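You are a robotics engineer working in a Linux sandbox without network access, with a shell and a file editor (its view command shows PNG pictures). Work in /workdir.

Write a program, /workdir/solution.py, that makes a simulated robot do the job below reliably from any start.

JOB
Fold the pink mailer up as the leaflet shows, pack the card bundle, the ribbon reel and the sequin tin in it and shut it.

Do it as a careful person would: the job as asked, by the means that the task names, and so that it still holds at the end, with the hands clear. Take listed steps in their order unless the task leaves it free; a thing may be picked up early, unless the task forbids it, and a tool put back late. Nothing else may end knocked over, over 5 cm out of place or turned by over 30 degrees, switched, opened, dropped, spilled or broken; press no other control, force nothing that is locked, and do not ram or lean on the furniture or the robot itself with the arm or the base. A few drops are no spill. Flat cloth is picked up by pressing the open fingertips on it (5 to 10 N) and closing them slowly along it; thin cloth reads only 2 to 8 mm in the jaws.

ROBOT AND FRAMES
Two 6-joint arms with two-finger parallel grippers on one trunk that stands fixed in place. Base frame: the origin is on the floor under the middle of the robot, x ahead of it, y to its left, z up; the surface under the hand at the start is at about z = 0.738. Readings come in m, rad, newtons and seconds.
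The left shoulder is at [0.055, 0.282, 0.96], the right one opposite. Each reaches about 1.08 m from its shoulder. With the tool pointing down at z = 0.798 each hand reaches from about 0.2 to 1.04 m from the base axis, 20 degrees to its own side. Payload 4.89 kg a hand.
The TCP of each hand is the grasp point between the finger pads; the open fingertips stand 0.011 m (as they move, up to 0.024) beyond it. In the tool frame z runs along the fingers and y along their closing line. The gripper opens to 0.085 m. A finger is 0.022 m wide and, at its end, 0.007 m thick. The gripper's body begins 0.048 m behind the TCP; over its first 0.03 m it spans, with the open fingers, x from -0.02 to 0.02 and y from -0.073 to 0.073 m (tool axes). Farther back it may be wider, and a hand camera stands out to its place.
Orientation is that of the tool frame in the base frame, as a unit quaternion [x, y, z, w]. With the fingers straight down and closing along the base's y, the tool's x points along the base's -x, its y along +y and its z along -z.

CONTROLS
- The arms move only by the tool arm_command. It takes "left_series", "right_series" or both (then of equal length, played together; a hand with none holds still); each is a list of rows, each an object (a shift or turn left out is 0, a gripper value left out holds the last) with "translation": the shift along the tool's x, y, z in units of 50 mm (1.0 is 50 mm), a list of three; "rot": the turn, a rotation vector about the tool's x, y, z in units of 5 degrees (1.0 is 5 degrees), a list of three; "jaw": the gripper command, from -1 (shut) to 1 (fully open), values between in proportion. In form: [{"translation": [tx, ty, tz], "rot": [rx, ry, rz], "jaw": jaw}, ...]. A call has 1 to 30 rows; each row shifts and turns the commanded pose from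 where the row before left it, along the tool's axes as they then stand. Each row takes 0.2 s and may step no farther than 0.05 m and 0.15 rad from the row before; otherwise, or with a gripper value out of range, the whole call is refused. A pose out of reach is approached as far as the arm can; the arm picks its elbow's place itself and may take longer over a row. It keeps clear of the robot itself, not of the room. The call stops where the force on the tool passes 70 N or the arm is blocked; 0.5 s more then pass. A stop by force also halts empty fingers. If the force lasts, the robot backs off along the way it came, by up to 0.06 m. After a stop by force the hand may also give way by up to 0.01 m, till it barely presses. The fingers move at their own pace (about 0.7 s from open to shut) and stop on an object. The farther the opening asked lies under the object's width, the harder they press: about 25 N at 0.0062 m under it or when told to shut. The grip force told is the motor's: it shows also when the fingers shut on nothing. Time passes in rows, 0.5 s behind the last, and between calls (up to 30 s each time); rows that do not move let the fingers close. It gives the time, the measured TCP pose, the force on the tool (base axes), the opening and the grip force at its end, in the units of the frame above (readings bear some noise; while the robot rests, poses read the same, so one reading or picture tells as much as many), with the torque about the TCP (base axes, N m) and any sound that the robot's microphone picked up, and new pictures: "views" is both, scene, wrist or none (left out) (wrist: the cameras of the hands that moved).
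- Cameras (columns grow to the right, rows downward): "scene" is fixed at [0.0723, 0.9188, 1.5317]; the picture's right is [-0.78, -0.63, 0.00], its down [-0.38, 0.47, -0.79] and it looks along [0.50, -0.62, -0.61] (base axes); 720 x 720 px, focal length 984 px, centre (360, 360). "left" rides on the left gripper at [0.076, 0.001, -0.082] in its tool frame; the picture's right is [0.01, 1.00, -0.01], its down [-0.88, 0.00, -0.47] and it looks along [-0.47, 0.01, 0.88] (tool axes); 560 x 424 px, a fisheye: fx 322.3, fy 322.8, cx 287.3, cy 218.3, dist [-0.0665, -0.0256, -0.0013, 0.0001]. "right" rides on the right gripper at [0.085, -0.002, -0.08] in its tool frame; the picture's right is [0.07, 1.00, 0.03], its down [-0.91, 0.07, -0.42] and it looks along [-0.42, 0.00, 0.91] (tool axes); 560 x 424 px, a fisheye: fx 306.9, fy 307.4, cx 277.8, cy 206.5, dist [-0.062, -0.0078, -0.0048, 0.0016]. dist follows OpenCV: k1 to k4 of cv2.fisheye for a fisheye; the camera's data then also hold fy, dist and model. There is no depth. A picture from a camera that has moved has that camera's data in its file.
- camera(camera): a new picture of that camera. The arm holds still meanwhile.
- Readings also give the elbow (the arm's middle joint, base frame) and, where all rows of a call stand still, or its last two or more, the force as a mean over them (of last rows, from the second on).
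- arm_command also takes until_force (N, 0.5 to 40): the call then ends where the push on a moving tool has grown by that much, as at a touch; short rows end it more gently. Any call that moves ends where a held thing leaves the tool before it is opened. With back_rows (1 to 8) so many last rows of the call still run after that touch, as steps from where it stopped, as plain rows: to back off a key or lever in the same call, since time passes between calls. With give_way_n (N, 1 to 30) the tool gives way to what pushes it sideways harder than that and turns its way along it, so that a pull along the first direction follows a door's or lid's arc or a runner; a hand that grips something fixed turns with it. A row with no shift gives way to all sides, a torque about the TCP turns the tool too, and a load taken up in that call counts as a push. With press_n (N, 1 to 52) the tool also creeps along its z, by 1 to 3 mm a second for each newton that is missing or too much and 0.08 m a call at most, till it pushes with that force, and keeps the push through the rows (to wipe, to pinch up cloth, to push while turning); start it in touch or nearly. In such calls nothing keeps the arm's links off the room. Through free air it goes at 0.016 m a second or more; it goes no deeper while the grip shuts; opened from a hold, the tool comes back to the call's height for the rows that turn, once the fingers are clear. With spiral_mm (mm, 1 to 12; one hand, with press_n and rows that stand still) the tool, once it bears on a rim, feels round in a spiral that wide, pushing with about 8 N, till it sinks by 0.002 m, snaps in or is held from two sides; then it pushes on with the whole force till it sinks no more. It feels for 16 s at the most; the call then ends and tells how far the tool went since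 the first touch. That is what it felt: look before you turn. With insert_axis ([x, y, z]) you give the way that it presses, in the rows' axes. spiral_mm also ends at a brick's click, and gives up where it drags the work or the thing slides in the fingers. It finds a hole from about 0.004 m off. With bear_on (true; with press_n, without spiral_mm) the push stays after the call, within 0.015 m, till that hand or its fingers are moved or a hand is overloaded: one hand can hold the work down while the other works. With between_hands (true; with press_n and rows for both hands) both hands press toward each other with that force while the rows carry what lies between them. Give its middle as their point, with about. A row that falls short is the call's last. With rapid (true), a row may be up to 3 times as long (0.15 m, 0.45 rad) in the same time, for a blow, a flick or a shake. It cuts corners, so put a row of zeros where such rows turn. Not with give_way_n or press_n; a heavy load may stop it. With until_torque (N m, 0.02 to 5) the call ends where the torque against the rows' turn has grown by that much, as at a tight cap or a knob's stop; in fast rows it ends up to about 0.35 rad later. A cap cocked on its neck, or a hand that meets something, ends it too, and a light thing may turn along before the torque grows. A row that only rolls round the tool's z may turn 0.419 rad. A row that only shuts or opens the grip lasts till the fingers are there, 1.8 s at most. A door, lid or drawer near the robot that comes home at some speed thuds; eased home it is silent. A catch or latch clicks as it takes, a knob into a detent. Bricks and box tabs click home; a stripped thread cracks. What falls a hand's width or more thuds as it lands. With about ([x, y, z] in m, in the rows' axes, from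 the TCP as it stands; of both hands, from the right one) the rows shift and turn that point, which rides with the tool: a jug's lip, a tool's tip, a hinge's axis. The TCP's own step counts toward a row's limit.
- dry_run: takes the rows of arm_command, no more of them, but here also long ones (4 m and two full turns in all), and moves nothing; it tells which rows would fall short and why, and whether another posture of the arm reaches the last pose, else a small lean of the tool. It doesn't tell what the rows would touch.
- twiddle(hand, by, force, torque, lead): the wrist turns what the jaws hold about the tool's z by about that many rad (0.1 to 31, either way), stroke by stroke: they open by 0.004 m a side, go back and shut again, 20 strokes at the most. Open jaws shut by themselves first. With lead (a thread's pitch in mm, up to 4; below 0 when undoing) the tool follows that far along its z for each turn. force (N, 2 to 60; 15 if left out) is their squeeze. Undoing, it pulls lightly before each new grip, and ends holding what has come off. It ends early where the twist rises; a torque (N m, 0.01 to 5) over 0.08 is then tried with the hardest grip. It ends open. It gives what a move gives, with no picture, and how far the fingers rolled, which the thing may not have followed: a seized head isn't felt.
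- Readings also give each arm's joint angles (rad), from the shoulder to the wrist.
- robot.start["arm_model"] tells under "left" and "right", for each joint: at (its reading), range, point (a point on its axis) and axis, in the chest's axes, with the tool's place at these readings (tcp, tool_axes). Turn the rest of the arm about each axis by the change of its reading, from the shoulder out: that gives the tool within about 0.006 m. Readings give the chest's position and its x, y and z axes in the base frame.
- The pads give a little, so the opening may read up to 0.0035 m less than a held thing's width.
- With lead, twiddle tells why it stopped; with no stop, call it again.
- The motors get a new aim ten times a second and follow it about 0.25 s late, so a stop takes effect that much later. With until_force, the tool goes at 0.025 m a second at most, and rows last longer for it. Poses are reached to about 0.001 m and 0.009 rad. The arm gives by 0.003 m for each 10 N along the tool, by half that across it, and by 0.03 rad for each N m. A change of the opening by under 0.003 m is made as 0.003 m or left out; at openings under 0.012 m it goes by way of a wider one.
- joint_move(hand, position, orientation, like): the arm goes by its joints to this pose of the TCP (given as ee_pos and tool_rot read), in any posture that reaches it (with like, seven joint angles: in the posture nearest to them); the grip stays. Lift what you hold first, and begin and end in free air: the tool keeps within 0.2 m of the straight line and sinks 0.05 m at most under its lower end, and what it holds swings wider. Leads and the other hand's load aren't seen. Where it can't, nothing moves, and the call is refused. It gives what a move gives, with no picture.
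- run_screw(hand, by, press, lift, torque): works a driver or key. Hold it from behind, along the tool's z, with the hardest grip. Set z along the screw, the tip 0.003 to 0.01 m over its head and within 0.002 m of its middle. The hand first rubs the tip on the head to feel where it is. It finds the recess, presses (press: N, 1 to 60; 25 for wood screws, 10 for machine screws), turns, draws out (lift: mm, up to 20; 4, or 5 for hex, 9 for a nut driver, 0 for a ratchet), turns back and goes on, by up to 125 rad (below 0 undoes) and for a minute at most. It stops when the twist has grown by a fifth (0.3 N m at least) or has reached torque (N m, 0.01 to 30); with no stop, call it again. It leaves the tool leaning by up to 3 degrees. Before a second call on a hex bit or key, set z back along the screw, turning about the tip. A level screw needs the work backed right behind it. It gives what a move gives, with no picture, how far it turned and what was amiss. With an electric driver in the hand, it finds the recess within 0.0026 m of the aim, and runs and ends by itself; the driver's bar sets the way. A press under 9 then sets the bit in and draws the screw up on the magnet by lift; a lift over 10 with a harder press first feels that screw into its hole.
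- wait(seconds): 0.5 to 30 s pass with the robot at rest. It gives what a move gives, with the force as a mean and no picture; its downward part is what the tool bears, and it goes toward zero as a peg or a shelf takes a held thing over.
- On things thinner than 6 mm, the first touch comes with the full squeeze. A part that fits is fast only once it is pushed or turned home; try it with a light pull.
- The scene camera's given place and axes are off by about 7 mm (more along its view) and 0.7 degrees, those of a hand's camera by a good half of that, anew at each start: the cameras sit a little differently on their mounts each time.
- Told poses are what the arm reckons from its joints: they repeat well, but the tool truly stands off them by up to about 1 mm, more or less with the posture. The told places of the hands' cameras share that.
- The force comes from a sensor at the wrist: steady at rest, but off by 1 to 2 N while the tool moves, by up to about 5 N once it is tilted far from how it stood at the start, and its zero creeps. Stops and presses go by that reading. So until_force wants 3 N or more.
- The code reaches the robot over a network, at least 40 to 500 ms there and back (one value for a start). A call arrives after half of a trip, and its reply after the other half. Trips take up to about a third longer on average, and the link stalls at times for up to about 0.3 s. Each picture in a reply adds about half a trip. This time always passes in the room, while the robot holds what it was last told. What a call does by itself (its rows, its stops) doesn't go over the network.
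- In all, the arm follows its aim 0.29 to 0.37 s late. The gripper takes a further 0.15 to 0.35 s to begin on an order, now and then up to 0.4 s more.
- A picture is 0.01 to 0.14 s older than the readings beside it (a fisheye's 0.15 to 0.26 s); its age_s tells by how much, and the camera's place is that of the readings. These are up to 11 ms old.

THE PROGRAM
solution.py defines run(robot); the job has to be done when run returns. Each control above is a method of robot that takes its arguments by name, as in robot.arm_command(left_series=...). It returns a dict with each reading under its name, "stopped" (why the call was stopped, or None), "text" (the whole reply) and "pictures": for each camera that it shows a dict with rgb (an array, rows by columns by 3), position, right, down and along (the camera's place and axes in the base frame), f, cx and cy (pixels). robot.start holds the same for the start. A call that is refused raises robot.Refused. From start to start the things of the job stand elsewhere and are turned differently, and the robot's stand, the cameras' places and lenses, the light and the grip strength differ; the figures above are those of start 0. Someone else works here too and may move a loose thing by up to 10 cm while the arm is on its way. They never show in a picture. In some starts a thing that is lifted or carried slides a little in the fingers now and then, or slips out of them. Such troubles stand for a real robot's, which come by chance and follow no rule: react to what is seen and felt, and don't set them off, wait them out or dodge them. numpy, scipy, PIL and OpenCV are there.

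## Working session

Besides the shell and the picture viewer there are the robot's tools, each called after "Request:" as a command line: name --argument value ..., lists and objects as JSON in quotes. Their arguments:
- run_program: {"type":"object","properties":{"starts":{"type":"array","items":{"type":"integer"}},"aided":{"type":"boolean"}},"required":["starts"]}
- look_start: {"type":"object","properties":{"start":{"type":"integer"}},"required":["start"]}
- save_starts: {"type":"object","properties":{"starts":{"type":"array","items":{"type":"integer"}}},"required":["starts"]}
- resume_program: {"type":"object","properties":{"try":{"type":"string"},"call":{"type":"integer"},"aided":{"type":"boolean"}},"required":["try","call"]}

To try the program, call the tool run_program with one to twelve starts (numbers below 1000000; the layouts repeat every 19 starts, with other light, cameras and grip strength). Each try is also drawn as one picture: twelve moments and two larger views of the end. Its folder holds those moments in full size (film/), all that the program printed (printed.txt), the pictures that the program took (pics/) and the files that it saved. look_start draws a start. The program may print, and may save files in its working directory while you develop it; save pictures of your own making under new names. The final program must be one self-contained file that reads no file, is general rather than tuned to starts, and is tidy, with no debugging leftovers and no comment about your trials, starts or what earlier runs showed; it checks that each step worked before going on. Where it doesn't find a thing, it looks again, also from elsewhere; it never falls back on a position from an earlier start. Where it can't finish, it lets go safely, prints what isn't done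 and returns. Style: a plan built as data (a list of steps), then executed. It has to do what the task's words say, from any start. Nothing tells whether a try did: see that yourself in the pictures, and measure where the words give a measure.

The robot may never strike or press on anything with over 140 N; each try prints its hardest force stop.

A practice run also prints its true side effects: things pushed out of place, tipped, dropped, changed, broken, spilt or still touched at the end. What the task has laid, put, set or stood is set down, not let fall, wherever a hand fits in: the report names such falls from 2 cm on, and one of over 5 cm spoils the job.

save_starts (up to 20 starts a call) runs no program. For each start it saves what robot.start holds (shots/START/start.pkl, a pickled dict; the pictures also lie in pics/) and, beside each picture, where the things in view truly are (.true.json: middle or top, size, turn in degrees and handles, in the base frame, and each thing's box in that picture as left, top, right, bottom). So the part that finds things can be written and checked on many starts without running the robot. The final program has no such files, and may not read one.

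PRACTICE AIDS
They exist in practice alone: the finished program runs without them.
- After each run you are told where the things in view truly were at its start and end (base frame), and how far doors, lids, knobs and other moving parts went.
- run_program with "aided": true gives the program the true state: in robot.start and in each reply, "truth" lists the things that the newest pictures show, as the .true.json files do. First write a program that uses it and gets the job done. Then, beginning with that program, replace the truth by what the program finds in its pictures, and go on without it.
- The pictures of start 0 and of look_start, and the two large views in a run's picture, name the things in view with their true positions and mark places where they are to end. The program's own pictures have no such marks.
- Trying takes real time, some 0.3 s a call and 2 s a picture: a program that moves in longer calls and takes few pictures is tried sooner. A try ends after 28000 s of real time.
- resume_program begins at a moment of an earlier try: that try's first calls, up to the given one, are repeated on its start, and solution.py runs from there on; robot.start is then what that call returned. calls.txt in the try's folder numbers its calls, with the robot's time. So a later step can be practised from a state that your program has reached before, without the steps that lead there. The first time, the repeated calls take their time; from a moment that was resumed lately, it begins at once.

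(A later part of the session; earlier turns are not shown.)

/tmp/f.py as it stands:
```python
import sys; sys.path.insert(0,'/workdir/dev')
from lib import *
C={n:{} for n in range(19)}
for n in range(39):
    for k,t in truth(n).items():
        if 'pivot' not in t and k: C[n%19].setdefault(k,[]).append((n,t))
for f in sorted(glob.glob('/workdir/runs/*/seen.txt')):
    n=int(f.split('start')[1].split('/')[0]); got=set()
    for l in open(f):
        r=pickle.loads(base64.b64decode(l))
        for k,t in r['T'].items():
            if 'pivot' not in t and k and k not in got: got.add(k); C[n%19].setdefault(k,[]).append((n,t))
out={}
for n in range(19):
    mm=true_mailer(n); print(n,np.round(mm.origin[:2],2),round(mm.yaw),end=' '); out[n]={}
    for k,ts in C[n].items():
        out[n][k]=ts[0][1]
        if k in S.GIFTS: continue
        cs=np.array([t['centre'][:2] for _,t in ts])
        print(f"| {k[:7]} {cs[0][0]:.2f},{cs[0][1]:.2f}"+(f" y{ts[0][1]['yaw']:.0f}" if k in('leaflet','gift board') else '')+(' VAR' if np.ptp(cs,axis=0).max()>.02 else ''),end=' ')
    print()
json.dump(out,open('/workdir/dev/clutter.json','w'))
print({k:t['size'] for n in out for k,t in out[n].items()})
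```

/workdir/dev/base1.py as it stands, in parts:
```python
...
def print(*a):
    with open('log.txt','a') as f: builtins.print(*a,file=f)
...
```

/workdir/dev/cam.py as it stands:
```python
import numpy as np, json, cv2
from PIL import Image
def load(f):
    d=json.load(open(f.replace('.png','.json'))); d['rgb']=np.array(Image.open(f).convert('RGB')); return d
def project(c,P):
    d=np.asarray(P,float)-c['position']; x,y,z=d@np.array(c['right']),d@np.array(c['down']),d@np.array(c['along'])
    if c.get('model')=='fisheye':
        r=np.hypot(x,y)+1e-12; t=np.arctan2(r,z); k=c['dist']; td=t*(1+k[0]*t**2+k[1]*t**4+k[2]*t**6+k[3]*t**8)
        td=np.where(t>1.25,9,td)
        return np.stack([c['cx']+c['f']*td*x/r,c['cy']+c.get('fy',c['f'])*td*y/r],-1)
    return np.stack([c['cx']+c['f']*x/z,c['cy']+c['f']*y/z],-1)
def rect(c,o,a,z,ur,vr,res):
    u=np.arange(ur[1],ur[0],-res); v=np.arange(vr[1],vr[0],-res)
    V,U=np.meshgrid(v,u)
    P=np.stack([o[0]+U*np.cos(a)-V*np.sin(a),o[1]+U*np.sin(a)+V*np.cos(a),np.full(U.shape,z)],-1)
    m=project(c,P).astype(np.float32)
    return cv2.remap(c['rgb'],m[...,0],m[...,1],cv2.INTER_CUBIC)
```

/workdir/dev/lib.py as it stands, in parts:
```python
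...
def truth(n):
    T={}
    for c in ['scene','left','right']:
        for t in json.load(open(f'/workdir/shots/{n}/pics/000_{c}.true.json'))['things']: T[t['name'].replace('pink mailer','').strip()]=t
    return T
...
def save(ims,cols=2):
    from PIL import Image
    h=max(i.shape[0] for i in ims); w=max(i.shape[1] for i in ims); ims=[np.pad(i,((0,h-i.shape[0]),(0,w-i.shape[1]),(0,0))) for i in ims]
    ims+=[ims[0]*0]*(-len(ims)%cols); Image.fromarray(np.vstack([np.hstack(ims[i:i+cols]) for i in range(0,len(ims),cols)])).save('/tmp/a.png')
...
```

```bash
cd /workdir && cat src/f_pack.py src/g_lid.py && sed -n 1,75p src/c_vision.py
```

```text
# ----------------------------------------------------------------- packing

GRIP_HEIGHT = 0.004     # of the fingertips over the underside of a gift
TILT = 16               # a gift is tilted so far as it goes in, to keep the hand off the side wall


def berth(job, name):
    """Where a gift goes in the mailer's frame, and how far the hand leans to the front there.

    The bundle takes one half of the floor, and the reel and the tin share the other one.
    All keep clear of where the lid's wings and its tuck flap come down.
    """
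    mailer, side = job.mailer, job.gift_side
    bundle, reel, tin = (job.gifts[each].width / 2 for each in (BUNDLE, REEL, TIN))
    at_reel = np.array([mailer.width / 2 - 0.003 - reel, -side * min(reel + 0.024, mailer.length / 2 - 0.028 - reel), BOARD])
    return {BUNDLE: (np.array([0.006, side * (bundle + 0.008), BOARD]), 20),
            REEL: (at_reel, 24),
            TIN: (np.array([at_reel[0] - reel - 0.001 - tin, -side * (tin + 0.013), BOARD]), 2)}[name]


def grip_pose(gift, camera_heading, lean):
    """The pose of a hand that has a lying gift in its jaws."""
    way = toward(camera_heading)
    height = GRIP_HEIGHT + PAD_HALF * np.sin(np.radians(lean)) / 2
    return tip_pose(gift.top + UP * (height - GIFT_HEIGHT), tool_axes(way, way, lean), gift.width)


def setting_pose(job, name):
    """The pose in which a hand has just set a gift down in its berth."""
    (spot, lean), gift = berth(job, name), job.gifts[name]
    level = grip_pose(replace(gift, top=spot + UP * GIFT_HEIGHT), 180, lean)
    side = np.sign(spot[1])
    edge, tilt = spot - side * V * gift.width / 2, turn(U, side * TILT)
    return Pose(job.mailer.world(edge + tilt @ (level.at - edge)), job.mailer.axes @ tilt @ level.axes)


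def way_down(job, name):
    """The path from over the mailer down to its floor, a little in front of a gift's berth."""
    mailer, setting = job.mailer, setting_pose(job, name)
    play = min(0.008, (mailer.width - 0.006 - job.gifts[REEL].width - job.gifts[TIN].width) / 2)
    centring = play + 0.4 * berth(job, name)[0][0]
    return [setting.shifted(mailer.axes @ (-short, 0, height))
            for short, height in ((centring, mailer.height + 0.02), (play, 0.035), (play, -0.012))]


def way_in(job, name, grip):
    """The path from just over a gift, wide of the lid's wings, to over the mailer."""
    mailer, start, goal = job.mailer, grip.shifted(UP * 0.03), way_down(job, name)[0]
    u, v, low = mailer.local(start.at)
    wide = job.gift_side * (mailer.length / 2 + 0.15)
    corners = [(u, max(v, wide, key=abs), low), (-0.03, wide, mailer.local(goal.at)[2])]
    return [start, Pose(mailer.world(corners[0]), start.axes), Pose(mailer.world(corners[1]), goal.axes), goal]


def way_out(job, name, grip):
    """The path on which an empty hand comes to where its camera has a close view of a gift."""
    return [job.arms.within_reach(job.gift_side, pose.shifted(UP * rise).opened(grip.opening))
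            for pose, rise in zip(way_in(job, name, grip)[2::-1], (0.05, 0.08, 0.08))]


def choose_grip(job, name, headings=range(0, 360, 20)):
    """The open pose round a gift that has the most room to spare on the way there and back.

    The hand slants toward its base only as far as its reach demands, and keeps its two fingertips level if it can.
    """
    arms, gift, side, lean = job.arms, job.gifts[name], job.gift_side, berth(job, name)[1]
    others = replace(job, gifts={other: job.gifts[other] for other in job.gifts if other != name})

    def choice(camera_heading, slant):
        level = grip_pose(gift, camera_heading, lean)
        grip = tip_pose(level.at + level.axes[:, 2] * tip_length(gift.width),
                        turn(np.cross(UP, arms.homeward(side, gift.top)), slant) @ level.axes, min(OPEN, gift.width + 0.02))
        way = arms.steps({side: way_out(job, name, grip) + [grip] + way_in(job, name, grip)}, 0.1)[side][::2] + [grip]
        balls, radii = map(np.concatenate, zip(*(arms.bulk(side, pose) for pose in way)))
        spare = (arms.slack(side, way) + 0.01, room(others, side, [grip]), (job.mailer.distances(balls) - radii).min() + 0.005)
        return np.minimum(spare, 0.01).sum() - 2e-5 * len(way) - 0.0007 * slant - 0.04 * abs(grip.axes[2, 1]), grip

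    if gift.yaw is None:
        ways = product(headings, range(0, 40 - lean, 7))
    else:
        ways = product({round(each + wrapped(gift.yaw - each, 180), 1) % 360 for each in headings}, range(0, 15, 2))
    return max((choice(*way) for way in ways), key=lambda each: each[0])[1]


def sight_gift(job, name):
    """Brings the open hand over a gift and measures the gift from there. Gives the pose for gripping it."""
    arms, side, grip = job.arms, job.gift_side, choose_grip(job, name)
    way = way_out(job, name, grip)
    for look in range(5):
        arms.travel({side: way}, rest=2, views="wrist")
        (view,), expected = job.views(), job.gifts[name].top
        spotted = spot_gifts([name], [view], expected, 0.16).get(name)
        gift = spotted and fit_gift(spotted, view, (0.008, 0.004, 0.002), 0.003)
        if not gift:
            way = [way_out(job, name, grip)[-1].shifted(0.03 * (toward(120 * look) + UP))]
            continue
        job.gifts[name] = gift
        if np.linalg.norm(gift.top - expected) < 0.015:
            return choose_grip(job, name, [tilt_and_heading(grip.axes)[1]])
        grip = choose_grip(job, name)
        way = way_out(job, name, grip)[1:]
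    raise Failed(f"the {name} is not where it was seen")


def take_gift(job, name):
    arms, side, grip = job.arms, job.gift_side, sight_gift(job, name)
    gift = job.gifts[name]
    arms.travel({side: [grip.shifted(UP * 0.02)]})
    if not arms.feel(side, -UP * 0.045, 4, step=0.004) or job.mailer.local(arms.tip(side))[2] > 0.019:
        raise Failed(f"the fingers did not get down beside the {name}")
    rise = GRIP_HEIGHT + tip_length(gift.width) - tip_length(grip.opening) - abs(grip.axes[2, 1]) * grip.opening / 4
    arms.move({side: [arms.aim[side].shifted(UP * rise)]})
    arms.set_jaws(side, 0)
    if abs(arms.opening(side) - gift.width) > 0.007:
        raise Failed(f"the {name} is not in the jaws")
    gift.width = arms.opening(side)


def lower_gift(job, name):
    """Lowers a held gift from over the mailer to its floor, and slides it into its berth."""
    arms, side = job.arms, job.gift_side
    down, setting = way_down(job, name), setting_pose(job, name)
    arms.move({side: down}, step=0.005, carrying=True, until_force=5)
    if arms.pose(side).at[2] > setting.at[2] + 0.014:
        raise Failed(f"the {name} did not get down to the mailer's floor")
    arms.move({side: [arms.aim[side].shifted((setting.at - down[-1].at) * (1, 1, 0) + UP * 0.002)]}, step=0.003, carrying=True)


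def pack(job, name):
    arms, mailer, side = job.arms, job.mailer, job.gift_side
    if name not in job.packed:
        find_gifts(job, job.views())
    if name in job.packed or (abs(mailer.local(job.gifts[name].top)[:2]) < (mailer.width / 2, mailer.length / 2)).all():
        return job.packed.add(name)
    arms.travel({-side: [standby(job, -side)]})
    take_gift(job, name)
    gift, way = job.gifts[name], way_in(job, name, arms.aim[side])
    try:
        arms.move({side: way}, step=0.03, rest=1, views="both", carrying=True)
        if has_moved(mailer, job.views()):
            raise Failed("the mailer has been moved")
        lower_gift(job, name)
    except Failed:
        if arms.gripping(side):
            passed = np.argmin([np.linalg.norm(pose.at - arms.aim[side].at) for pose in way])
            lifted = arms.aim[side].shifted(UP * max(0, way[passed].at[2] - arms.aim[side].at[2]))
            arms.move({side: [lifted] + way[min(passed, 2)::-1]}, step=0.03, carrying=True)
        raise
    arms.set_jaws(side, gift.width + 0.008)
    gift.top = mailer.world(berth(job, name)[0] + UP * GIFT_HEIGHT)
    job.packed.add(name)
    arms.travel({side: [arms.within_reach(side, pose.shifted(UP * rise)) for pose, rise in ((way[-1], 0.01), (way[-2], 0.05))]})


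# ----------------------------------------------------------------- the lid

def tuck_grips(job, side, angles):
    """The poses of a hand that has the upright lid's tuck flap in its jaws at these angles."""
    mailer = job.mailer
    point = [mailer.tuck_line + mailer.tuck_length - 0.032, side * (mailer.wing_line - 0.037), BOARD / 2]
    slant = mailer.folds[BACK] + mailer.folds.get(LID, 0) - 90
    return job.arms.easiest(side, ([mailer.pose(mailer.folded(TUCK, point, {TUCK: angle}),
                                                turn(-V, slant + angle) @ tool_axes(side * V, side * V, lean))
                                    for angle in angles] for lean in (20, 35, 50, 65)))


def wing_sweep(mailer, side, last):
    """The poses in which a fingertip swings a wing of the upright lid in to this angle."""
    point = [mailer.lid_line + 0.62 * mailer.width, side * (mailer.wing_line + mailer.wing_depth - 0.016), 0]
    poses = []
    for angle in (-30, *np.linspace(0, last, 9)):
        forward, outward = np.interp(angle, (0, 150), (8, 30)), np.interp(angle, (60, 160), (35, 10))
        poses.append(pushing(mailer, ("wing", side), point, angle, turn(-V, forward) @ tool_axes(-U, side * V, outward)))
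    return poses


def fold_wing(job, side):
    """The other hand steadies the lid by its tuck flap."""
    arms, mailer = job.arms, job.mailer
    sweep, (grip,) = wing_sweep(mailer, side, 165), tuck_grips(job, -side, [0])
    approach(job, {-side: grip.opened(0.05), side: sweep[0]}, 0.055)
    pinch(job, -side, grip, "the tuck flap")
    arms.move({side: sweep[1:]}, step=0.015)
    arms.wait(SETTING_TIME)
    arms.move({side: sweep[-2:3:-1]}, step=0.03)
    arms.set_jaws(-side, 0.04)


def hold_rim(job, side):
    """Sets two fingertips on a side wall, clear of the lid, and leaves them pressing."""
    mailer = job.mailer
    spot = [-0.01, side * (mailer.length / 2 + 0.005), mailer.height + 0.009]
    approach(job, {side: mailer.pose(spot, tool_axes(side * V, side * V, 22), 0.05)})
    job.arms.bear_down(side, 30)


def fold_tuck(job):
    arms, side = job.arms, -job.near
    grips = tuck_grips(job, side, np.linspace(job.mailer.folds.get(TUCK, 0), 88, 12))
    hold_rim(job, -side)
    approach(job, {side: grips[0].opened(0.05)}, 0.055)
    pinch(job, side, grips[0], "the tuck flap")
    arms.move({side: grips[1:]})
    arms.wait(SETTING_TIME)
    arms.move({side: grips[:5:-1]})
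    arms.set_jaws(side, 0.045)


def shut_lid(job):
    """One open finger bends the tuck flap in behind the front wall, and the other one presses the lid down."""
    arms, mailer, side = job.arms, job.mailer, job.near
    radius, flap, inside = mailer.tuck_line - mailer.lid_line, mailer.tuck_length, mailer.width - 0.014
    tuck = np.degrees(np.arccos((inside ** 2 - radius ** 2 - flap ** 2) / (2 * radius * flap)))
    entry = 90 - heading(radius * U + flap * toward(tuck))
    on_flap, on_lid = U * (mailer.tuck_line + 0.62 * flap), U * (mailer.tuck_line - 0.8 * flap)
    across = mailer.folded(LID, on_lid, {LID: entry}) - mailer.folded(TUCK, on_flap, {LID: entry, TUCK: tuck})
    opening, lean = np.linalg.norm(across), heading(across[::2])

    def guiding(lid, angle):
        slant = lean + max(0, lid - entry)
        back_of_finger = PAD_THICK * np.interp(lid + angle - slant, (75, 105), (1, 0))
        point = mailer.folded(TUCK, on_flap, {LID: lid, TUCK: angle})
        return mailer.pose(point + turn(-V, slant) @ U * (back_of_finger + opening / 2),
                           tool_axes(side * V, -U, slant), opening)

    def pressing(lid, slant, width):
        point = mailer.folded(LID, on_lid, {LID: lid})
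        return mailer.pose(point - turn(-V, slant) @ U * width / 2, tool_axes(side * V, -U, slant), width)

    start = np.array([mailer.folds.get(LID, 0), mailer.folds[TUCK] - 3])
    bent = np.array([min(start[0] + 12, entry - 10), 100])
    hold_rim(job, -side)
    approach(job, {side: guiding(*(start - (0, 20)))}, 0.04)
    arms.move({side: [guiding(*way) for way in np.linspace(start, bent, 4)]}, step=0.006)
    arms.move({side: [guiding(*way) for way in np.linspace(bent, (entry - 10, 100), 6)[1:]]}, step=0.01)
    arms.move({side: [guiding(entry + past, tuck) for past in (-6, 0, 8)]}, step=0.004)
    arms.move({side: [pressing(entry + 11, 12, opening), pressing(entry + 19, 5, opening).shifted(mailer.axes @ U * -0.003)]},
              step=0.004)
    arms.move({side: [pressing(lid, 5, opening + 0.015) for lid in np.linspace(entry + 20, 86, 3)]}, step=0.004)
    arms.feel(side, -UP * 0.02, 10)
    arms.wait(SETTING_TIME)
    arms.move({side: [arms.aim[side].shifted(UP * 0.02)]}, step=0.005)


# ------------------------------------------------------------------ vision

BLACK = 0.3     # the robot's fingers are darker than this share of the table's light
COARSE = 3      # the rough search looks at every third pixel


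class Camera:
    """What is learnt about a camera: the table's tint in its pictures, and how it sits off its told place."""

    def __init__(self, picture):
        self.mount = np.zeros(6)    # a shift and a turn in the camera's axes
        log = np.log(smoothed(picture) + 8).reshape(-1, 3)
        tints = (log - log[:, 1:2])[log[:, 1] > np.percentile(log[:, 1], 60)]
        self.white = np.median(tints, axis=0)
        for _ in range(3):
            off = abs(tints - self.white).max(axis=1)
            self.white = np.median(tints[off <= np.median(off)], axis=0)


def smoothed(picture):
    return cv2.GaussianBlur(np.asarray(picture["rgb"], np.float32), (0, 0), 0.7)


class View:
    """A picture, with maps of its colours. Red and blue are told against green."""

    def __init__(self, picture, camera):
        self.picture, self.mount, rgb = picture, camera.mount, smoothed(picture)
        self.light = rgb.max(axis=2) / np.percentile(rgb.max(axis=2), 85)
        red, self.green, blue = np.moveaxis(np.log(rgb + 8) - camera.white, 2, 0)
        self.red, self.blue = red - self.green, blue - self.green
        self.pink = self.red + self.blue
        card = (self.red > 0.13) & (self.blue > -0.13) & (self.blue < 0.12 + 0.4 * self.red) & (self.light > 0.15)
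        self.votes = np.where(card, 1.0, -1.0 * (self.light > BLACK))[::COARSE, ::COARSE].copy()

    @property
    def placing(self):
        told = np.column_stack([self.picture[name] for name in ("right", "down", "along")])
        return self.picture["position"] + told @ self.mount[:3], told @ Rotation.from_rotvec(self.mount[3:]).as_matrix()

    def pixels(self, points):
        lens, (eye, axes) = self.picture, self.placing
        rays = (points - eye) @ axes
        across = np.hypot(rays[..., 0], rays[..., 1]) + 1e-9
        angle = np.minimum(np.arctan2(across, rays[..., 2]), 1.3)
        if lens.get("model") == "fisheye":
            radius = angle * np.polyval([*lens["dist"][::-1], 1], angle ** 2)
        else:
            radius = np.tan(angle)
        focal = lens["f"], lens.get("fy", lens["f"])
        return (radius / across)[..., None] * rays[..., :2] * focal + (lens["cx"], lens["cy"])

    @staticmethod
    def sample(image, pixels):
        return ndimage.map_coordinates(image, [pixels[..., 1], pixels[..., 0]], order=1)


def rims(mailer):
    """Points round each panel, in the mailer's frame."""
    outlines = [mailer.folded(panel, mailer.outline(panel)) for panel in PANELS]
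    return [np.linspace(corners, np.roll(corners, -1, axis=0), 3, endpoint=False, axis=1).reshape(-1, 3)
            for corners in outlines]


def overlap(mailer, views, outlines=None):
    """By how much the pink pixels outnumber the others where the mailer would show."""
    outlines, total = outlines or rims(mailer), 0.0
    points, ends = mailer.world(np.vstack(outlines)), np.cumsum([0] + [len(outline) for outline in outlines])
    for view in views:
        pixels, covered = (view.pixels(points) * 16 / COARSE).astype(np.int32), np.zeros(view.votes.shape, np.uint8)
        for first, last in zip(ends, ends[1:]):
            cv2.fillPoly(covered, [pixels[first:last]], 1, shift=4)
        total += view.votes[covered.view(bool)].sum()
```

```bash
cd /workdir && sed -i "s/if 'pivot' not in t and k/if 'pivot' not in t and 'centre' in t and 'size' in t and k/" /tmp/f.py && python3 /tmp/f.py
```

```text
0 [0.6  0.19] 2 | mug 0.69,-0.42 | gift bo 0.80,-0.11 y12 | spray b 0.96,-0.35 | succule 1.07,-0.23 
1 [0.64 0.17] 2 | mug 0.82,-0.37 | gift bo 0.85,-0.13 y-66 | spray b 1.09,-0.29 | masking 1.23,-0.16 
2 [0.71 0.21] 0 | gift bo 0.81,-0.21 y-67 | spray b 1.00,-0.35 
3 [0.54 0.06] 29 | succule 0.74,-0.43 | gift bo 0.57,-0.21 y-118 | leaflet 1.00,0.13 y-98 
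4 [0.43 0.22] -1 | succule 0.66,-0.27 | leaflet 0.87,0.34 y-78 | gift bo 0.51,-0.09 y-34 
5 [0.68 0.25] 28 | gift bo 0.71,-0.14 y12 | spray b 0.98,-0.28 | leaflet 1.12,0.48 y-76 
6 [0.76 0.2 ] 41 | gift bo 0.81,-0.19 y-169 | succule 1.04,-0.32 
7 [0.57 0.38] 11 | gift bo 0.86,0.07 y124 | leaflet 0.97,0.52 y-68 
8 [0.47 0.07] 11 | succule 0.65,-0.47 | gift bo 0.45,-0.32 y-95 | mug 0.81,-0.37 
9 [0.52 0.18] -33 | spray b 0.60,-0.45 | mug 0.75,-0.37 | gift bo 0.65,-0.17 y-69 | succule 0.96,-0.32 
10 [0.44 0.12] -49 | mug 0.53,-0.47 | masking 0.92,-0.33 | gift bo 0.50,-0.26 y-94 | leaflet 0.90,0.04 y-98 
11 [0.53 0.1 ] -67 | gift bo 0.54,-0.31 y-85 | succule 0.61,-0.54 | leaflet 0.99,0.09 y-92 | spray b 0.77,-0.52 
12 [0.57 0.2 ] 13 | succule 0.70,-0.34 | gift bo 0.76,-0.08 y14 
13 [0.54 0.12] 27 | gift bo 0.46,-0.16 y27 | leaflet 0.94,0.40 y-77 
14 [0.4  0.27] 21 | gift bo 0.64,-0.04 y107 | spray b 0.84,-0.22 | succule 0.60,-0.30 | leaflet 0.91,0.34 y-82 | masking 1.05,-0.07 
15 [0.5  0.09] -1 | spray b 0.85,-0.37 | mug 0.59,-0.51 | gift bo 0.64,-0.21 y-43 
16 [0.51 0.2 ] 19 | gift bo 0.70,-0.11 y41 | succule 0.87,-0.35 | masking 1.05,-0.15 | leaflet 0.94,0.41 y-78 
17 [0.65 0.26] -15 | gift bo 0.69,-0.17 y39 | succule 0.97,-0.26 
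18 [0.51 0.07] 31 | mug 0.71,-0.48 | gift bo 0.46,-0.31 y100 | leaflet 0.94,-0.05 y-93 
{'card bundle': [0.088, 0.057, 0.017], 'ribbon reel': [0.053, 0.053, 0.018], 'sequin tin': [0.043, 0.043, 0.018], 'mug': [0.118, 0.08, 0.097], 'gift board': [0.107, 0.279, 0.006], 'spray bottle': [0.111, 0.058, 0.27], 'succulent': [0.082, 0.082, 0.113], 'masking tape': [0.115, 0.115, 0.026], 'leaflet': [0.42, 0.193, 0.265]}
```

```bash
cd /workdir && cat > /tmp/f.py <<'E'
import sys; sys.path.insert(0,'/workdir/dev')
from lib import *
print([t for k,t in truth(18).items() if 'centre' not in t])
print([t for k,t in truth(0).items() if 'centre' not in t])
E
python3 /tmp/f.py; cat dev/v; sed -n 75,267p src/c_vision.py; cat src/c_visiongifts.py
```

```text
[{'name': 'pink mailer inside', 'top': [0.518, 0.075, 0.743], 'size': [0.141, 0.094], 'yaw': -60.0}]
[{'name': 'pink mailer inside', 'top': [0.609, 0.19, 0.741], 'size': [0.159, 0.101], 'yaw': -88.0}]
#!/usr/bin/env python3
"""v run:n[cams] ... : montage of the pictures of these calls"""
import sys,re; sys.path.insert(0,'/workdir/dev')
from lib import *
ims=[]
for a in sys.argv[1:]:
    run,*ns=a.split(':'); run=sorted(glob.glob('/workdir/runs/'+(run+'*' if '_' in run else '*_start'+run)))[-1].split('/')[-1]; R={r['n']:f for r,m,f in seen(run)}
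    for x in ns:
        n,c=re.match(r'(\d+)(\w*)',x).groups()
        for f in R[int(n)]:
            if f.split('_')[-1][0] in (c or 'lrs'): im=cam.load(f)['rgb']; ims.append(cv2.resize(im,None,fx=360/im.shape[0],fy=360/im.shape[0],interpolation=cv2.INTER_AREA))
save(ims,min(3,len(ims)))
        total += view.votes[covered.view(bool)].sum()
    return total


def moved(mailer, x=0.0, y=0.0, yaw=0.0, folds=()):
    """The mailer shifted and turned by so much, with these (panel, angle) added to its folds."""
    folds = {panel: float(np.clip(mailer.folds.get(panel, 0) + by, -10, 125)) for panel, by in folds}
    return replace(mailer, origin=mailer.origin + (x, y, 0), yaw=mailer.yaw + yaw, folds={**mailer.folds, **folds})


def settle(mailer, views, loose=()):
    """Shifts the mailer and turns its loose panels in ever smaller strides while that covers more pink."""
    best = overlap(mailer, views)
    for stride in (28, 16, 8, 4, 2):
        changes = [change for by in (stride, -stride) for change in (
            {"x": by * 0.002}, {"y": by * 0.002}, {"yaw": by}, *({"folds": [(panel, 2 * by)]} for panel in loose),
            *({"folds": [(panel, 2 * by), (mailer.hinge(panel)[0], -by)]}
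              for panel in loose if mailer.hinge(panel)[0] in loose))]
        improved = True
        while improved:
            score, number = max((overlap(moved(mailer, **change), views), number) for number, change in enumerate(changes))
            improved = score > best + 0.003 * abs(best)
            if improved:
                best, mailer = score, moved(mailer, **changes[number])
    return mailer


def search(mailer, views):
    """Looks for the mailer, folded as it is, all over the table in front of the robot."""
    outlines = rims(mailer)
    yaws = mailer.yaw + np.arange(-60, 61, 30) if mailer.folds else np.arange(-180, 180, 30)
    places = [replace(mailer, origin=np.array([x, y, mailer.origin[2]]), yaw=yaw)
              for x, y, yaw in product(np.arange(0.3, 0.95, 0.07), np.arange(-0.56, 0.57, 0.07), yaws)]
    places.sort(key=lambda place: -overlap(place, views, outlines))
    return max((settle(place, views) for place in places[:12]), key=lambda place: overlap(place, views, outlines))


def has_moved(mailer, views):
    """Whether the views show the mailer clearly off its place."""
    found = settle(mailer, views)
    return np.linalg.norm(found.origin - mailer.origin) > 0.015 and overlap(mailer, views) < 0.8 * overlap(found, views)


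def card_depths(mailer, eye, points, without=False):
    """Where each ray from the eye first meets the mailer, without one panel, as a share of the way to its point."""
    eye, rays = mailer.local(eye), mailer.local(points) - mailer.local(eye)
    nearest = np.full(len(rays), np.inf)
    for panel in set(PANELS) - {without}:
        axes, shift = mailer.placing(panel)
        start, ways, corners = (eye - shift) @ axes, rays @ axes, mailer.outline(panel)
        depth = (BOARD / 2 - start[2]) / (ways[:, 2] + 1e-12)
        hits = start + depth[:, None] * ways
        sides = np.cross(np.roll(corners, -1, axis=0) - corners, hits[:, None] - corners)[..., 2]
        met = ((sides > 0).all(axis=1) | (sides < 0).all(axis=1)) & (depth > 0) & (depth < nearest)
        nearest[met] = depth[met]
    return nearest


def edge_points(mailer, marks):
    """Places marks, each (panel's number, edge's number, share of that edge, face), in the base frame.

    Gives the points and the directions of their edges.
    """
    points, ways = np.zeros((2, len(marks), 3))
    for number in np.unique(marks[:, 0]).astype(int):
        rows = marks[:, 0] == number
        corners, edges = mailer.outline(PANELS[number]), marks[rows, 1].astype(int)
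        axes, shift = mailer.placing(PANELS[number])
        along = corners[edges] - corners[edges - 1]
        flat = corners[edges - 1] + marks[rows, 2:3] * along + marks[rows, 3:] * UP * BOARD / 2
        points[rows], ways[rows] = flat @ axes.T + shift, along @ axes.T
    return mailer.world(points), ways @ mailer.axes.T


def silhouette(mailer, eye):
    """Marks on those edges that the eye sees against the room, and for each the way off the card."""
    marks = []
    for number, panel in enumerate(PANELS):
        (axes, shift), corners = mailer.placing(panel), mailer.outline(panel)
        face = np.sign((mailer.local(eye) - shift) @ axes[:, 2]) / 2
        for edge, span in enumerate(np.linalg.norm(corners - np.roll(corners, 1, axis=0), axis=1)):
            count = int(span / 0.007)
            marks += [(number, edge, (index + 0.5) / count, face) for index in range(count)]
    marks = np.array(marks)
    points, ways = edge_points(mailer, marks)
    off = np.cross(ways, points - eye)
    off /= np.linalg.norm(off, axis=1, keepdims=True)
    card = np.array([card_depths(mailer, eye, points + by * off) < np.inf for by in (-0.009, -0.003, 0.003, 0.009)])
    sense = (card[0] & card[1] & ~card[2] & ~card[3]).astype(int) - (~card[0] & ~card[1] & card[2] & card[3])
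    return marks[sense != 0], (off * sense[:, None])[sense != 0]


def find_drops(view, image, points, off, reach, darkest):
    """Looks, so far to both sides of an outline, for where an image falls off, away from what is darker than darkest.

    Gives which points found an edge, its pixels, and the directions of the search.
    """
    pixels = view.pixels(points)
    normals = view.pixels(points + 0.001 * off) - pixels
    scale = np.linalg.norm(normals, axis=1, keepdims=True) + 1e-9
    normals, limits = normals / scale, np.clip(scale * reach * 1000, 3, 60)
    steps = np.arange(-limits.max() - 4, limits.max() + 4, 0.5)
    lines = pixels[:, None] + steps[:, None] * normals[:, None]
    drop = -8 * ndimage.gaussian_filter1d(view.sample(image, lines), 2.5, axis=1, order=1)
    drop *= ndimage.minimum_filter1d(view.sample(view.light, lines) > darkest, 15, axis=1) * (abs(steps) <= limits)
    best = np.argmax(drop * (1 - 0.3 * abs(steps) / limits), axis=1)
    peak = np.maximum(drop, 0) ** 4 * (abs(steps - steps[best, None]) < 2.2)
    found = drop[np.arange(len(best)), best] > 0.1
    shifts = peak[found] @ steps / peak[found].sum(axis=1)
    return found, pixels[found] + shifts[:, None] * normals[found], normals[found]


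def match_edges(mailer, view, reach):
    """As find_drops, for where the pink ends round the mailer. The points are told by their marks."""
    marks, off = silhouette(mailer, view.placing[0])
    found, pixels, normals = find_drops(view, view.pink, edge_points(mailer, marks)[0], off, reach, BLACK)
    return marks[found], pixels, normals


def softened(misses):
    """Misses for a least-squares fit, with the large ones counting less."""
    return np.sign(misses) * np.sqrt(np.log1p(misses ** 2))


def fit_mailer(mailer, views, reaches, loose=(), survey=False):
    """Moves the mailer, and turns its loose panels, until its silhouette matches the views.

    A survey also finds its sizes, the table's height and the cameras' mounts.
    Gives the mailer and the number of marks that agree.
    """
    mounts = list({id(view.mount): view.mount for view in views}.values()) if survey else []
    guess = np.concatenate([mailer.origin[:2], [mailer.yaw], [mailer.folds.get(panel, 0) for panel in loose]])
    spread = np.array([0.03, 0.03, 10] + [8] * len(loose))
    if survey:
        guess = np.concatenate([guess, [mailer.origin[2], mailer.length, mailer.width, mailer.height], *mounts])
        spread = np.concatenate([spread, [0.01] * 4, ([0.003] * 3 + [0.007] * 3) * len(mounts)])

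    def built(changes):
        (x, y, yaw), angles, rest = np.split(guess + changes * spread, [3, 3 + len(loose)])
        trial = replace(mailer, origin=np.array([x, y, mailer.origin[2]]), yaw=yaw,
                        folds={**mailer.folds, **dict(zip(loose, angles))})
        if survey:
            trial.origin[2], trial.length, trial.width, trial.height = rest[:4]
            for mount, values in zip(mounts, rest[4:].reshape(-1, 6)):
                mount[:] = values
        return trial

    def misses(changes, matches):
        marks, pixels, normals = map(np.concatenate, zip(*matches))
        points = np.split(edge_points(built(changes), marks)[0], np.cumsum([len(match[0]) for match in matches]))
        seen = np.concatenate([view.pixels(its_points) for view, its_points in zip(views, points)])
        return ((seen - pixels) * normals).sum(axis=1)

    def costs(changes, matches, blur):
        return np.concatenate([softened(misses(changes, matches) / blur), changes])

    changes = np.zeros(len(guess))
    for reach in reaches:
        matches = [match_edges(built(changes), view, reach) for view in views]
        changes = least_squares(costs, changes, args=(matches, 200 * reach), max_nfev=12).x
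    agreeing = int((abs(misses(changes, matches)) < 1.5).sum())
    return built(changes), agreeing


def scan_fold(mailer, views, panel):
    """The angle at which the cut edges of a panel lie on the strongest edges in the views, also against other card."""
    corners, angles, strengths = mailer.outline(panel), np.arange(-9, 121, 1.5), []
    marks = np.array([(PANELS.index(panel), edge, share, 0) for edge in range(1, len(corners))
                      for share in np.arange(0.1, 1, 0.005 / np.linalg.norm(corners[edge] - corners[edge - 1]))])
    points, ways = np.concatenate([edge_points(replace(mailer, folds={**mailer.folds, panel: angle}), marks)
                                   for angle in angles], axis=1)
    for view in views:
        eye, pixels = view.placing[0], view.pixels(points)
        along = view.pixels(points + 0.01 * ways) - pixels
        across = along[:, ::-1] * (1, -1) / np.linalg.norm(along, axis=1, keepdims=True)
        lines = pixels + np.arange(-2, 3)[:, None, None] * across
        shown = (view.sample(view.light, lines).max(axis=0) > BLACK) & (card_depths(mailer, eye, points, panel) > 0.99)
        strengths.append(np.where(shown, np.minimum(np.ptp(view.sample(view.green, lines), axis=0), 0.3), 0.1))
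    return angles[np.reshape(strengths, (len(views), len(angles), -1)).sum(axis=(0, 2)).argmax()]


def measure(mailer, views, worked=()):
    """The mailer as the views show it, or None. The worked panels may stand far from where they are expected."""
    flaps = [panel for panel in PANELS if panel and panel[0] in ("front ear", "back ear", "wing")]
    walls = [panel for panel in PANELS if panel not in flaps and (panel in worked or mailer.springy(panel))]
    guesses = [mailer, settle(mailer, views, [panel for panel in worked if panel in walls])]
    guesses += [replace(mailer, folds={**mailer.folds, **dict.fromkeys(worked, 0)})] if worked else []
    fits = [fit_mailer(guess, views, (0.015, 0.007, 0.003), walls) for guess in guesses]
    mailer, agreeing = max(fits, key=lambda fit: fit[1] + 10 * (fit is fits[0]))
    for panel in worked:
        if panel in flaps or panel == LID and mailer.folds[LID] > 80:
            mailer.folds[panel] = scan_fold(mailer, views, panel)
    return mailer if agreeing > 250 else None


CELL = 0.002    # the grid on which the table is searched for gifts
USUAL_SIZE = {BUNDLE: (0.085, 0.055), REEL: (0.05, 0.05), TIN: (0.046, 0.046)}


def features(name, yaw):
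    """How a gift looks from above: (map, weights of the cells round its middle, mean that the map has there)."""
    x, y = np.mgrid[-30:31, -30:31] * CELL
    radius, (along, across) = np.hypot(x, y), np.tensordot(turn(UP, -yaw)[:2, :2], [x, y], 1)
    band, near, far = ((abs(across) < 0.02) & (abs(along - middle) < 0.009) for middle in (0, -0.027, 0.027))
    frame = abs(np.maximum(abs(along) - 0.05, abs(across) - 0.035)) < 0.003
    radial, lengthwise = np.exp(-2j * np.arctan2(y, x)), np.exp(-2j * np.radians(yaw))
    return {
        TIN: [("teal", radius < 0.02, 0.7), ("not teal", abs(radius - 0.033) < 0.004, 0.8),
              ("edges", (abs(radius - 0.023) < 0.002) * radial, 0.7)],
        REEL: [("dark", radius < 0.003, 1), ("pale", abs(radius - 0.014) < 0.006, 0.85),
               ("edges", (abs(radius - 0.005) < 0.0015) * radial, 0.8), ("edges", (abs(radius - 0.025) < 0.002) * radial, 0.7)],
        BUNDLE: [("pink", near | far, 0.9), ("pale", band, 0.85),
                 *(("red", pane / pane.sum() - other / other.sum(), 0.03) for pane, other in ((near, band), (far, band), (near | far, frame))),
                 ("edges", (abs(abs(across) - 0.027) < 0.002) * (abs(along) < 0.036) * -lengthwise, 0.7),
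                 ("edges", (abs(abs(along) - 0.041) < 0.004) * (abs(across) < 0.02) * lengthwise, 0.6)],
    }[name]


def feature_maps(view, grid):
    """The colours at the points of a level grid, and its edges as complex numbers with twice their normals' angles."""
    pixels = view.pixels(grid)
    red, green, blue, light = (view.sample(image, pixels) for image in (view.red, view.green, view.blue, view.light))
    shade = cv2.blur(cv2.dilate(green, np.ones((9, 9))), (5, 5)) - green
    teal, pink = (red < -0.25) & (abs(blue) < 0.22), (red > 0) & (red + blue > -0.08) & (blue < red) & (light > BLACK)
    pale = (abs(red) < 0.16) & (abs(blue + 0.1) < 0.15) & (shade < 0.3) & (light > 0.5)
    slopes = np.array([np.dot(np.dstack(np.gradient(image)), (1, 1j)) ** 2 for image in (green, 2 * red, 2 * blue)])
    return {"teal": teal, "not teal": ~teal, "pink": pink, "pale": pale, "dark": shade > 0.35, "red": np.clip(red, -0.1, 0.25),
            "edges": slopes.sum(axis=0) / (abs(slopes).sum(axis=0) + 0.001)}


def likeness(maps, name, yaw):
    """How much each cell looks like a gift's middle, from 0 to about 1."""
    shares = [signal.fftconvolve(maps[kind], weights[::-1, ::-1] / abs(weights).sum(), "same").real / mean
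              for kind, weights, mean in features(name, yaw)]
    return np.prod(np.interp(shares, (0.3, 1, 1.5), (0, 1, 1.05)), axis=0)


def spot_gifts(names, views, middle, reach):
    """Those of the named gifts that the views show with their tops level with a point and within reach of it."""
    grid = middle + np.dstack(np.mgrid[-reach:reach:CELL, -reach:reach:CELL, :1])
    maps, gifts = [feature_maps(view, grid) for view in views], {}
    for name in names:
        yaws = range(0, 180, 15) if name == BUNDLE else [None]
        each = np.array([[cv2.blur(cv2.dilate(likeness(seen, name, yaw or 0), np.ones((3, 3))), (3, 3)) for yaw in yaws]
                         for seen in maps], np.float32)
        scores = each.max(axis=0) + 0.1 * each.sum(axis=0)
        turned, row, column = np.unravel_index(scores.argmax(), scores.shape)
        if scores.max() > 0.45:
            gifts[name] = Gift(name, grid[row, column], *USUAL_SIZE[name], yaws[turned])
    return gifts


def gift_outline(gift):
    """Points on the edge of a disc's top, or of the bundle's pink panes, and the way off it at each."""
    if gift.yaw is None:
        off = np.array([toward(angle) for angle in range(0, 360, 6)])
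        return gift.top + off * gift.width / 2, off
    half = np.array([gift.length / 2 - 0.003, gift.width / 2 - 0.003, 0])
    quarter = [((1, share, 0), U) for share in np.linspace(0.1, 0.8, 7)] + [((share, 1, 0), V) for share in np.linspace(0.5, 0.9, 8)]
    points, off = np.concatenate([np.array(quarter) * (*signs, 0) for signs in product((-1, 1), repeat=2)]).swapaxes(0, 1)
    return gift.top + points * half @ turn(UP, gift.yaw).T, off @ turn(UP, gift.yaw).T


def fit_gift(gift, view, reaches, doubt):
    """Moves a gift, and changes its size by about doubt, till its outline matches a view. Gives None if it does not."""
    image = view.green / 2 + {BUNDLE: view.blue, REEL: -view.blue, TIN: -view.red}[gift.name]

    def built(changes):
        x, y, yaw, length, width = changes * (0.01, 0.01, 15, 1.5 * doubt, doubt)
        return replace(gift, top=gift.top + (x, y, 0), length=gift.length + length, width=gift.width + width,
                       yaw=None if gift.yaw is None else gift.yaw + yaw)

    def misses(changes, found, pixels, normals):
        return ((view.pixels(gift_outline(built(changes))[0][found]) - pixels) * normals).sum(axis=1)

    def costs(changes, match, blur):
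        return np.concatenate([softened(misses(changes, *match) / blur), changes])

    changes = np.zeros(5)
    for reach in reaches:
        match = find_drops(view, image, *gift_outline(built(changes)), reach, 0)
        changes = least_squares(costs, changes, args=(match, 600 * reach), max_nfev=20).x
    return built(changes) if (abs(misses(changes, *match)) < 2).sum() > 35 else None
```

```bash
cd /workdir && cat > /tmp/f.py <<'E'
import sys; sys.path.insert(0,'/workdir/dev')
from lib import *
ims=[]
for run in ('064_start132','063_start104','063_start110'):
    for f in sorted(glob.glob(f'/workdir/runs/{run}/pics/*right.png'))[:3]+[f'/workdir/runs/{run}/pics/000_scene.png']:
        im=cam.load(f)['rgb']; ims.append(cv2.resize(im,None,fx=280/im.shape[0],fy=280/im.shape[0],interpolation=cv2.INTER_AREA))
save(ims,4)
E
python3 /tmp/f.py
```

```text
(no output)
```

View /tmp/a.png

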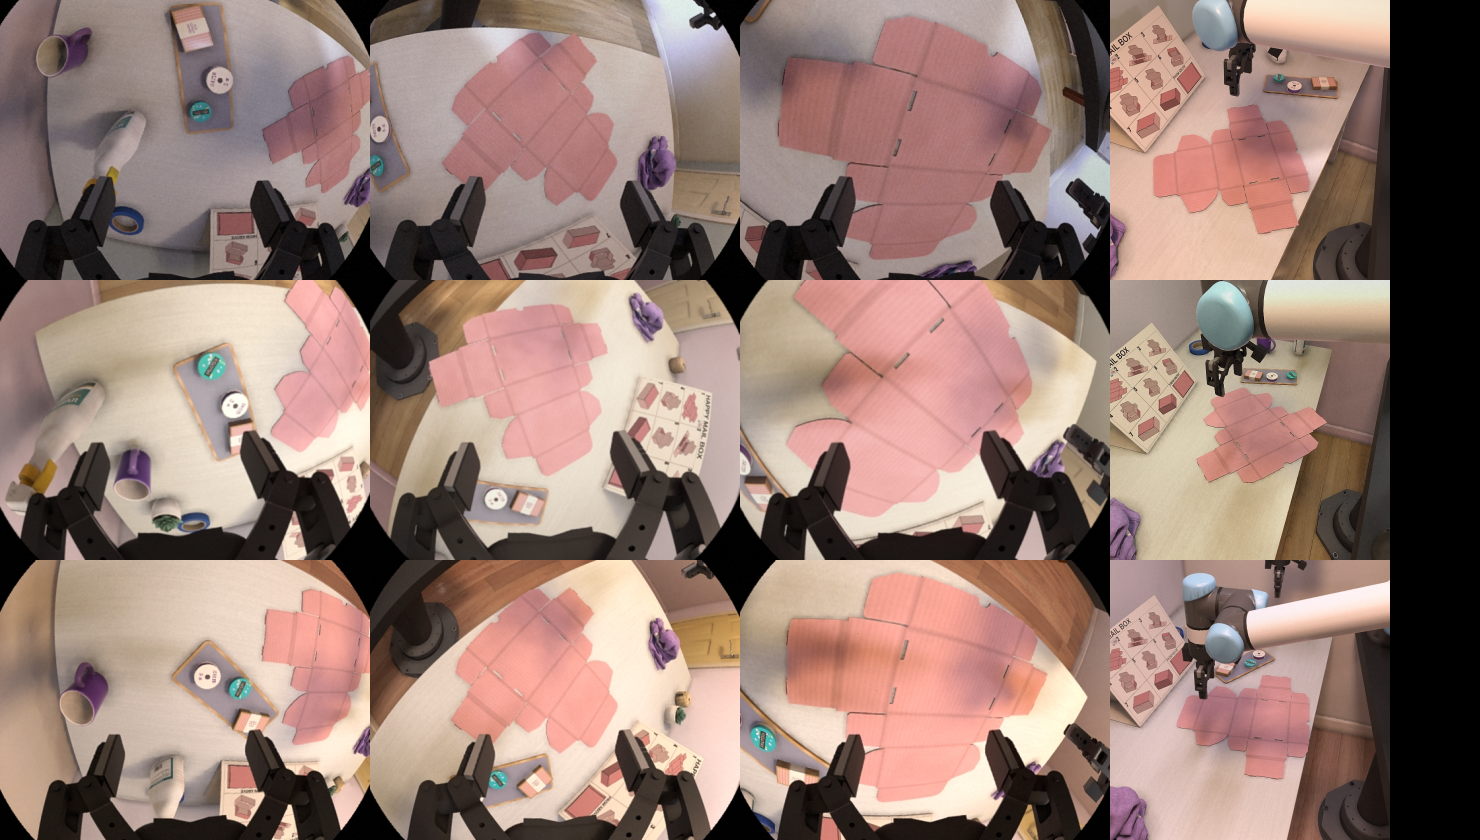

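```bash
cd /workdir && cat > /tmp/f.py <<'E'
import sys; sys.path.insert(0,'/workdir/dev')
from lib import *
ims=[]
for L in (18,9,15):
    fs={}
    for f in glob.glob('/workdir/shots/*/pics/000_right.png'): fs[int(f.split('/')[3])]=f
    for f in glob.glob('/workdir/runs/0[56]*/pics/000_right.png'): fs.setdefault(int(f.split('start')[1].split('/')[0]),f)
    ns=sorted(n for n in fs if n%19==L); ns=(ns[:1]+ns[-3:]); print(ns)
    for n in ns:
        im=cam.load(fs[n])['rgb']; im=cv2.resize(im,None,fx=230/im.shape[0],fy=230/im.shape[0],interpolation=cv2.INTER_AREA); cv2.putText(im,str(n),(5,22),0,.7,(255,255,0),2); ims.append(im)
save(ims,4)
E
python3 /tmp/f.py
```

```text
[18, 37, 56, 132]
[9, 47, 66, 104]
[15, 34, 53, 110]
```

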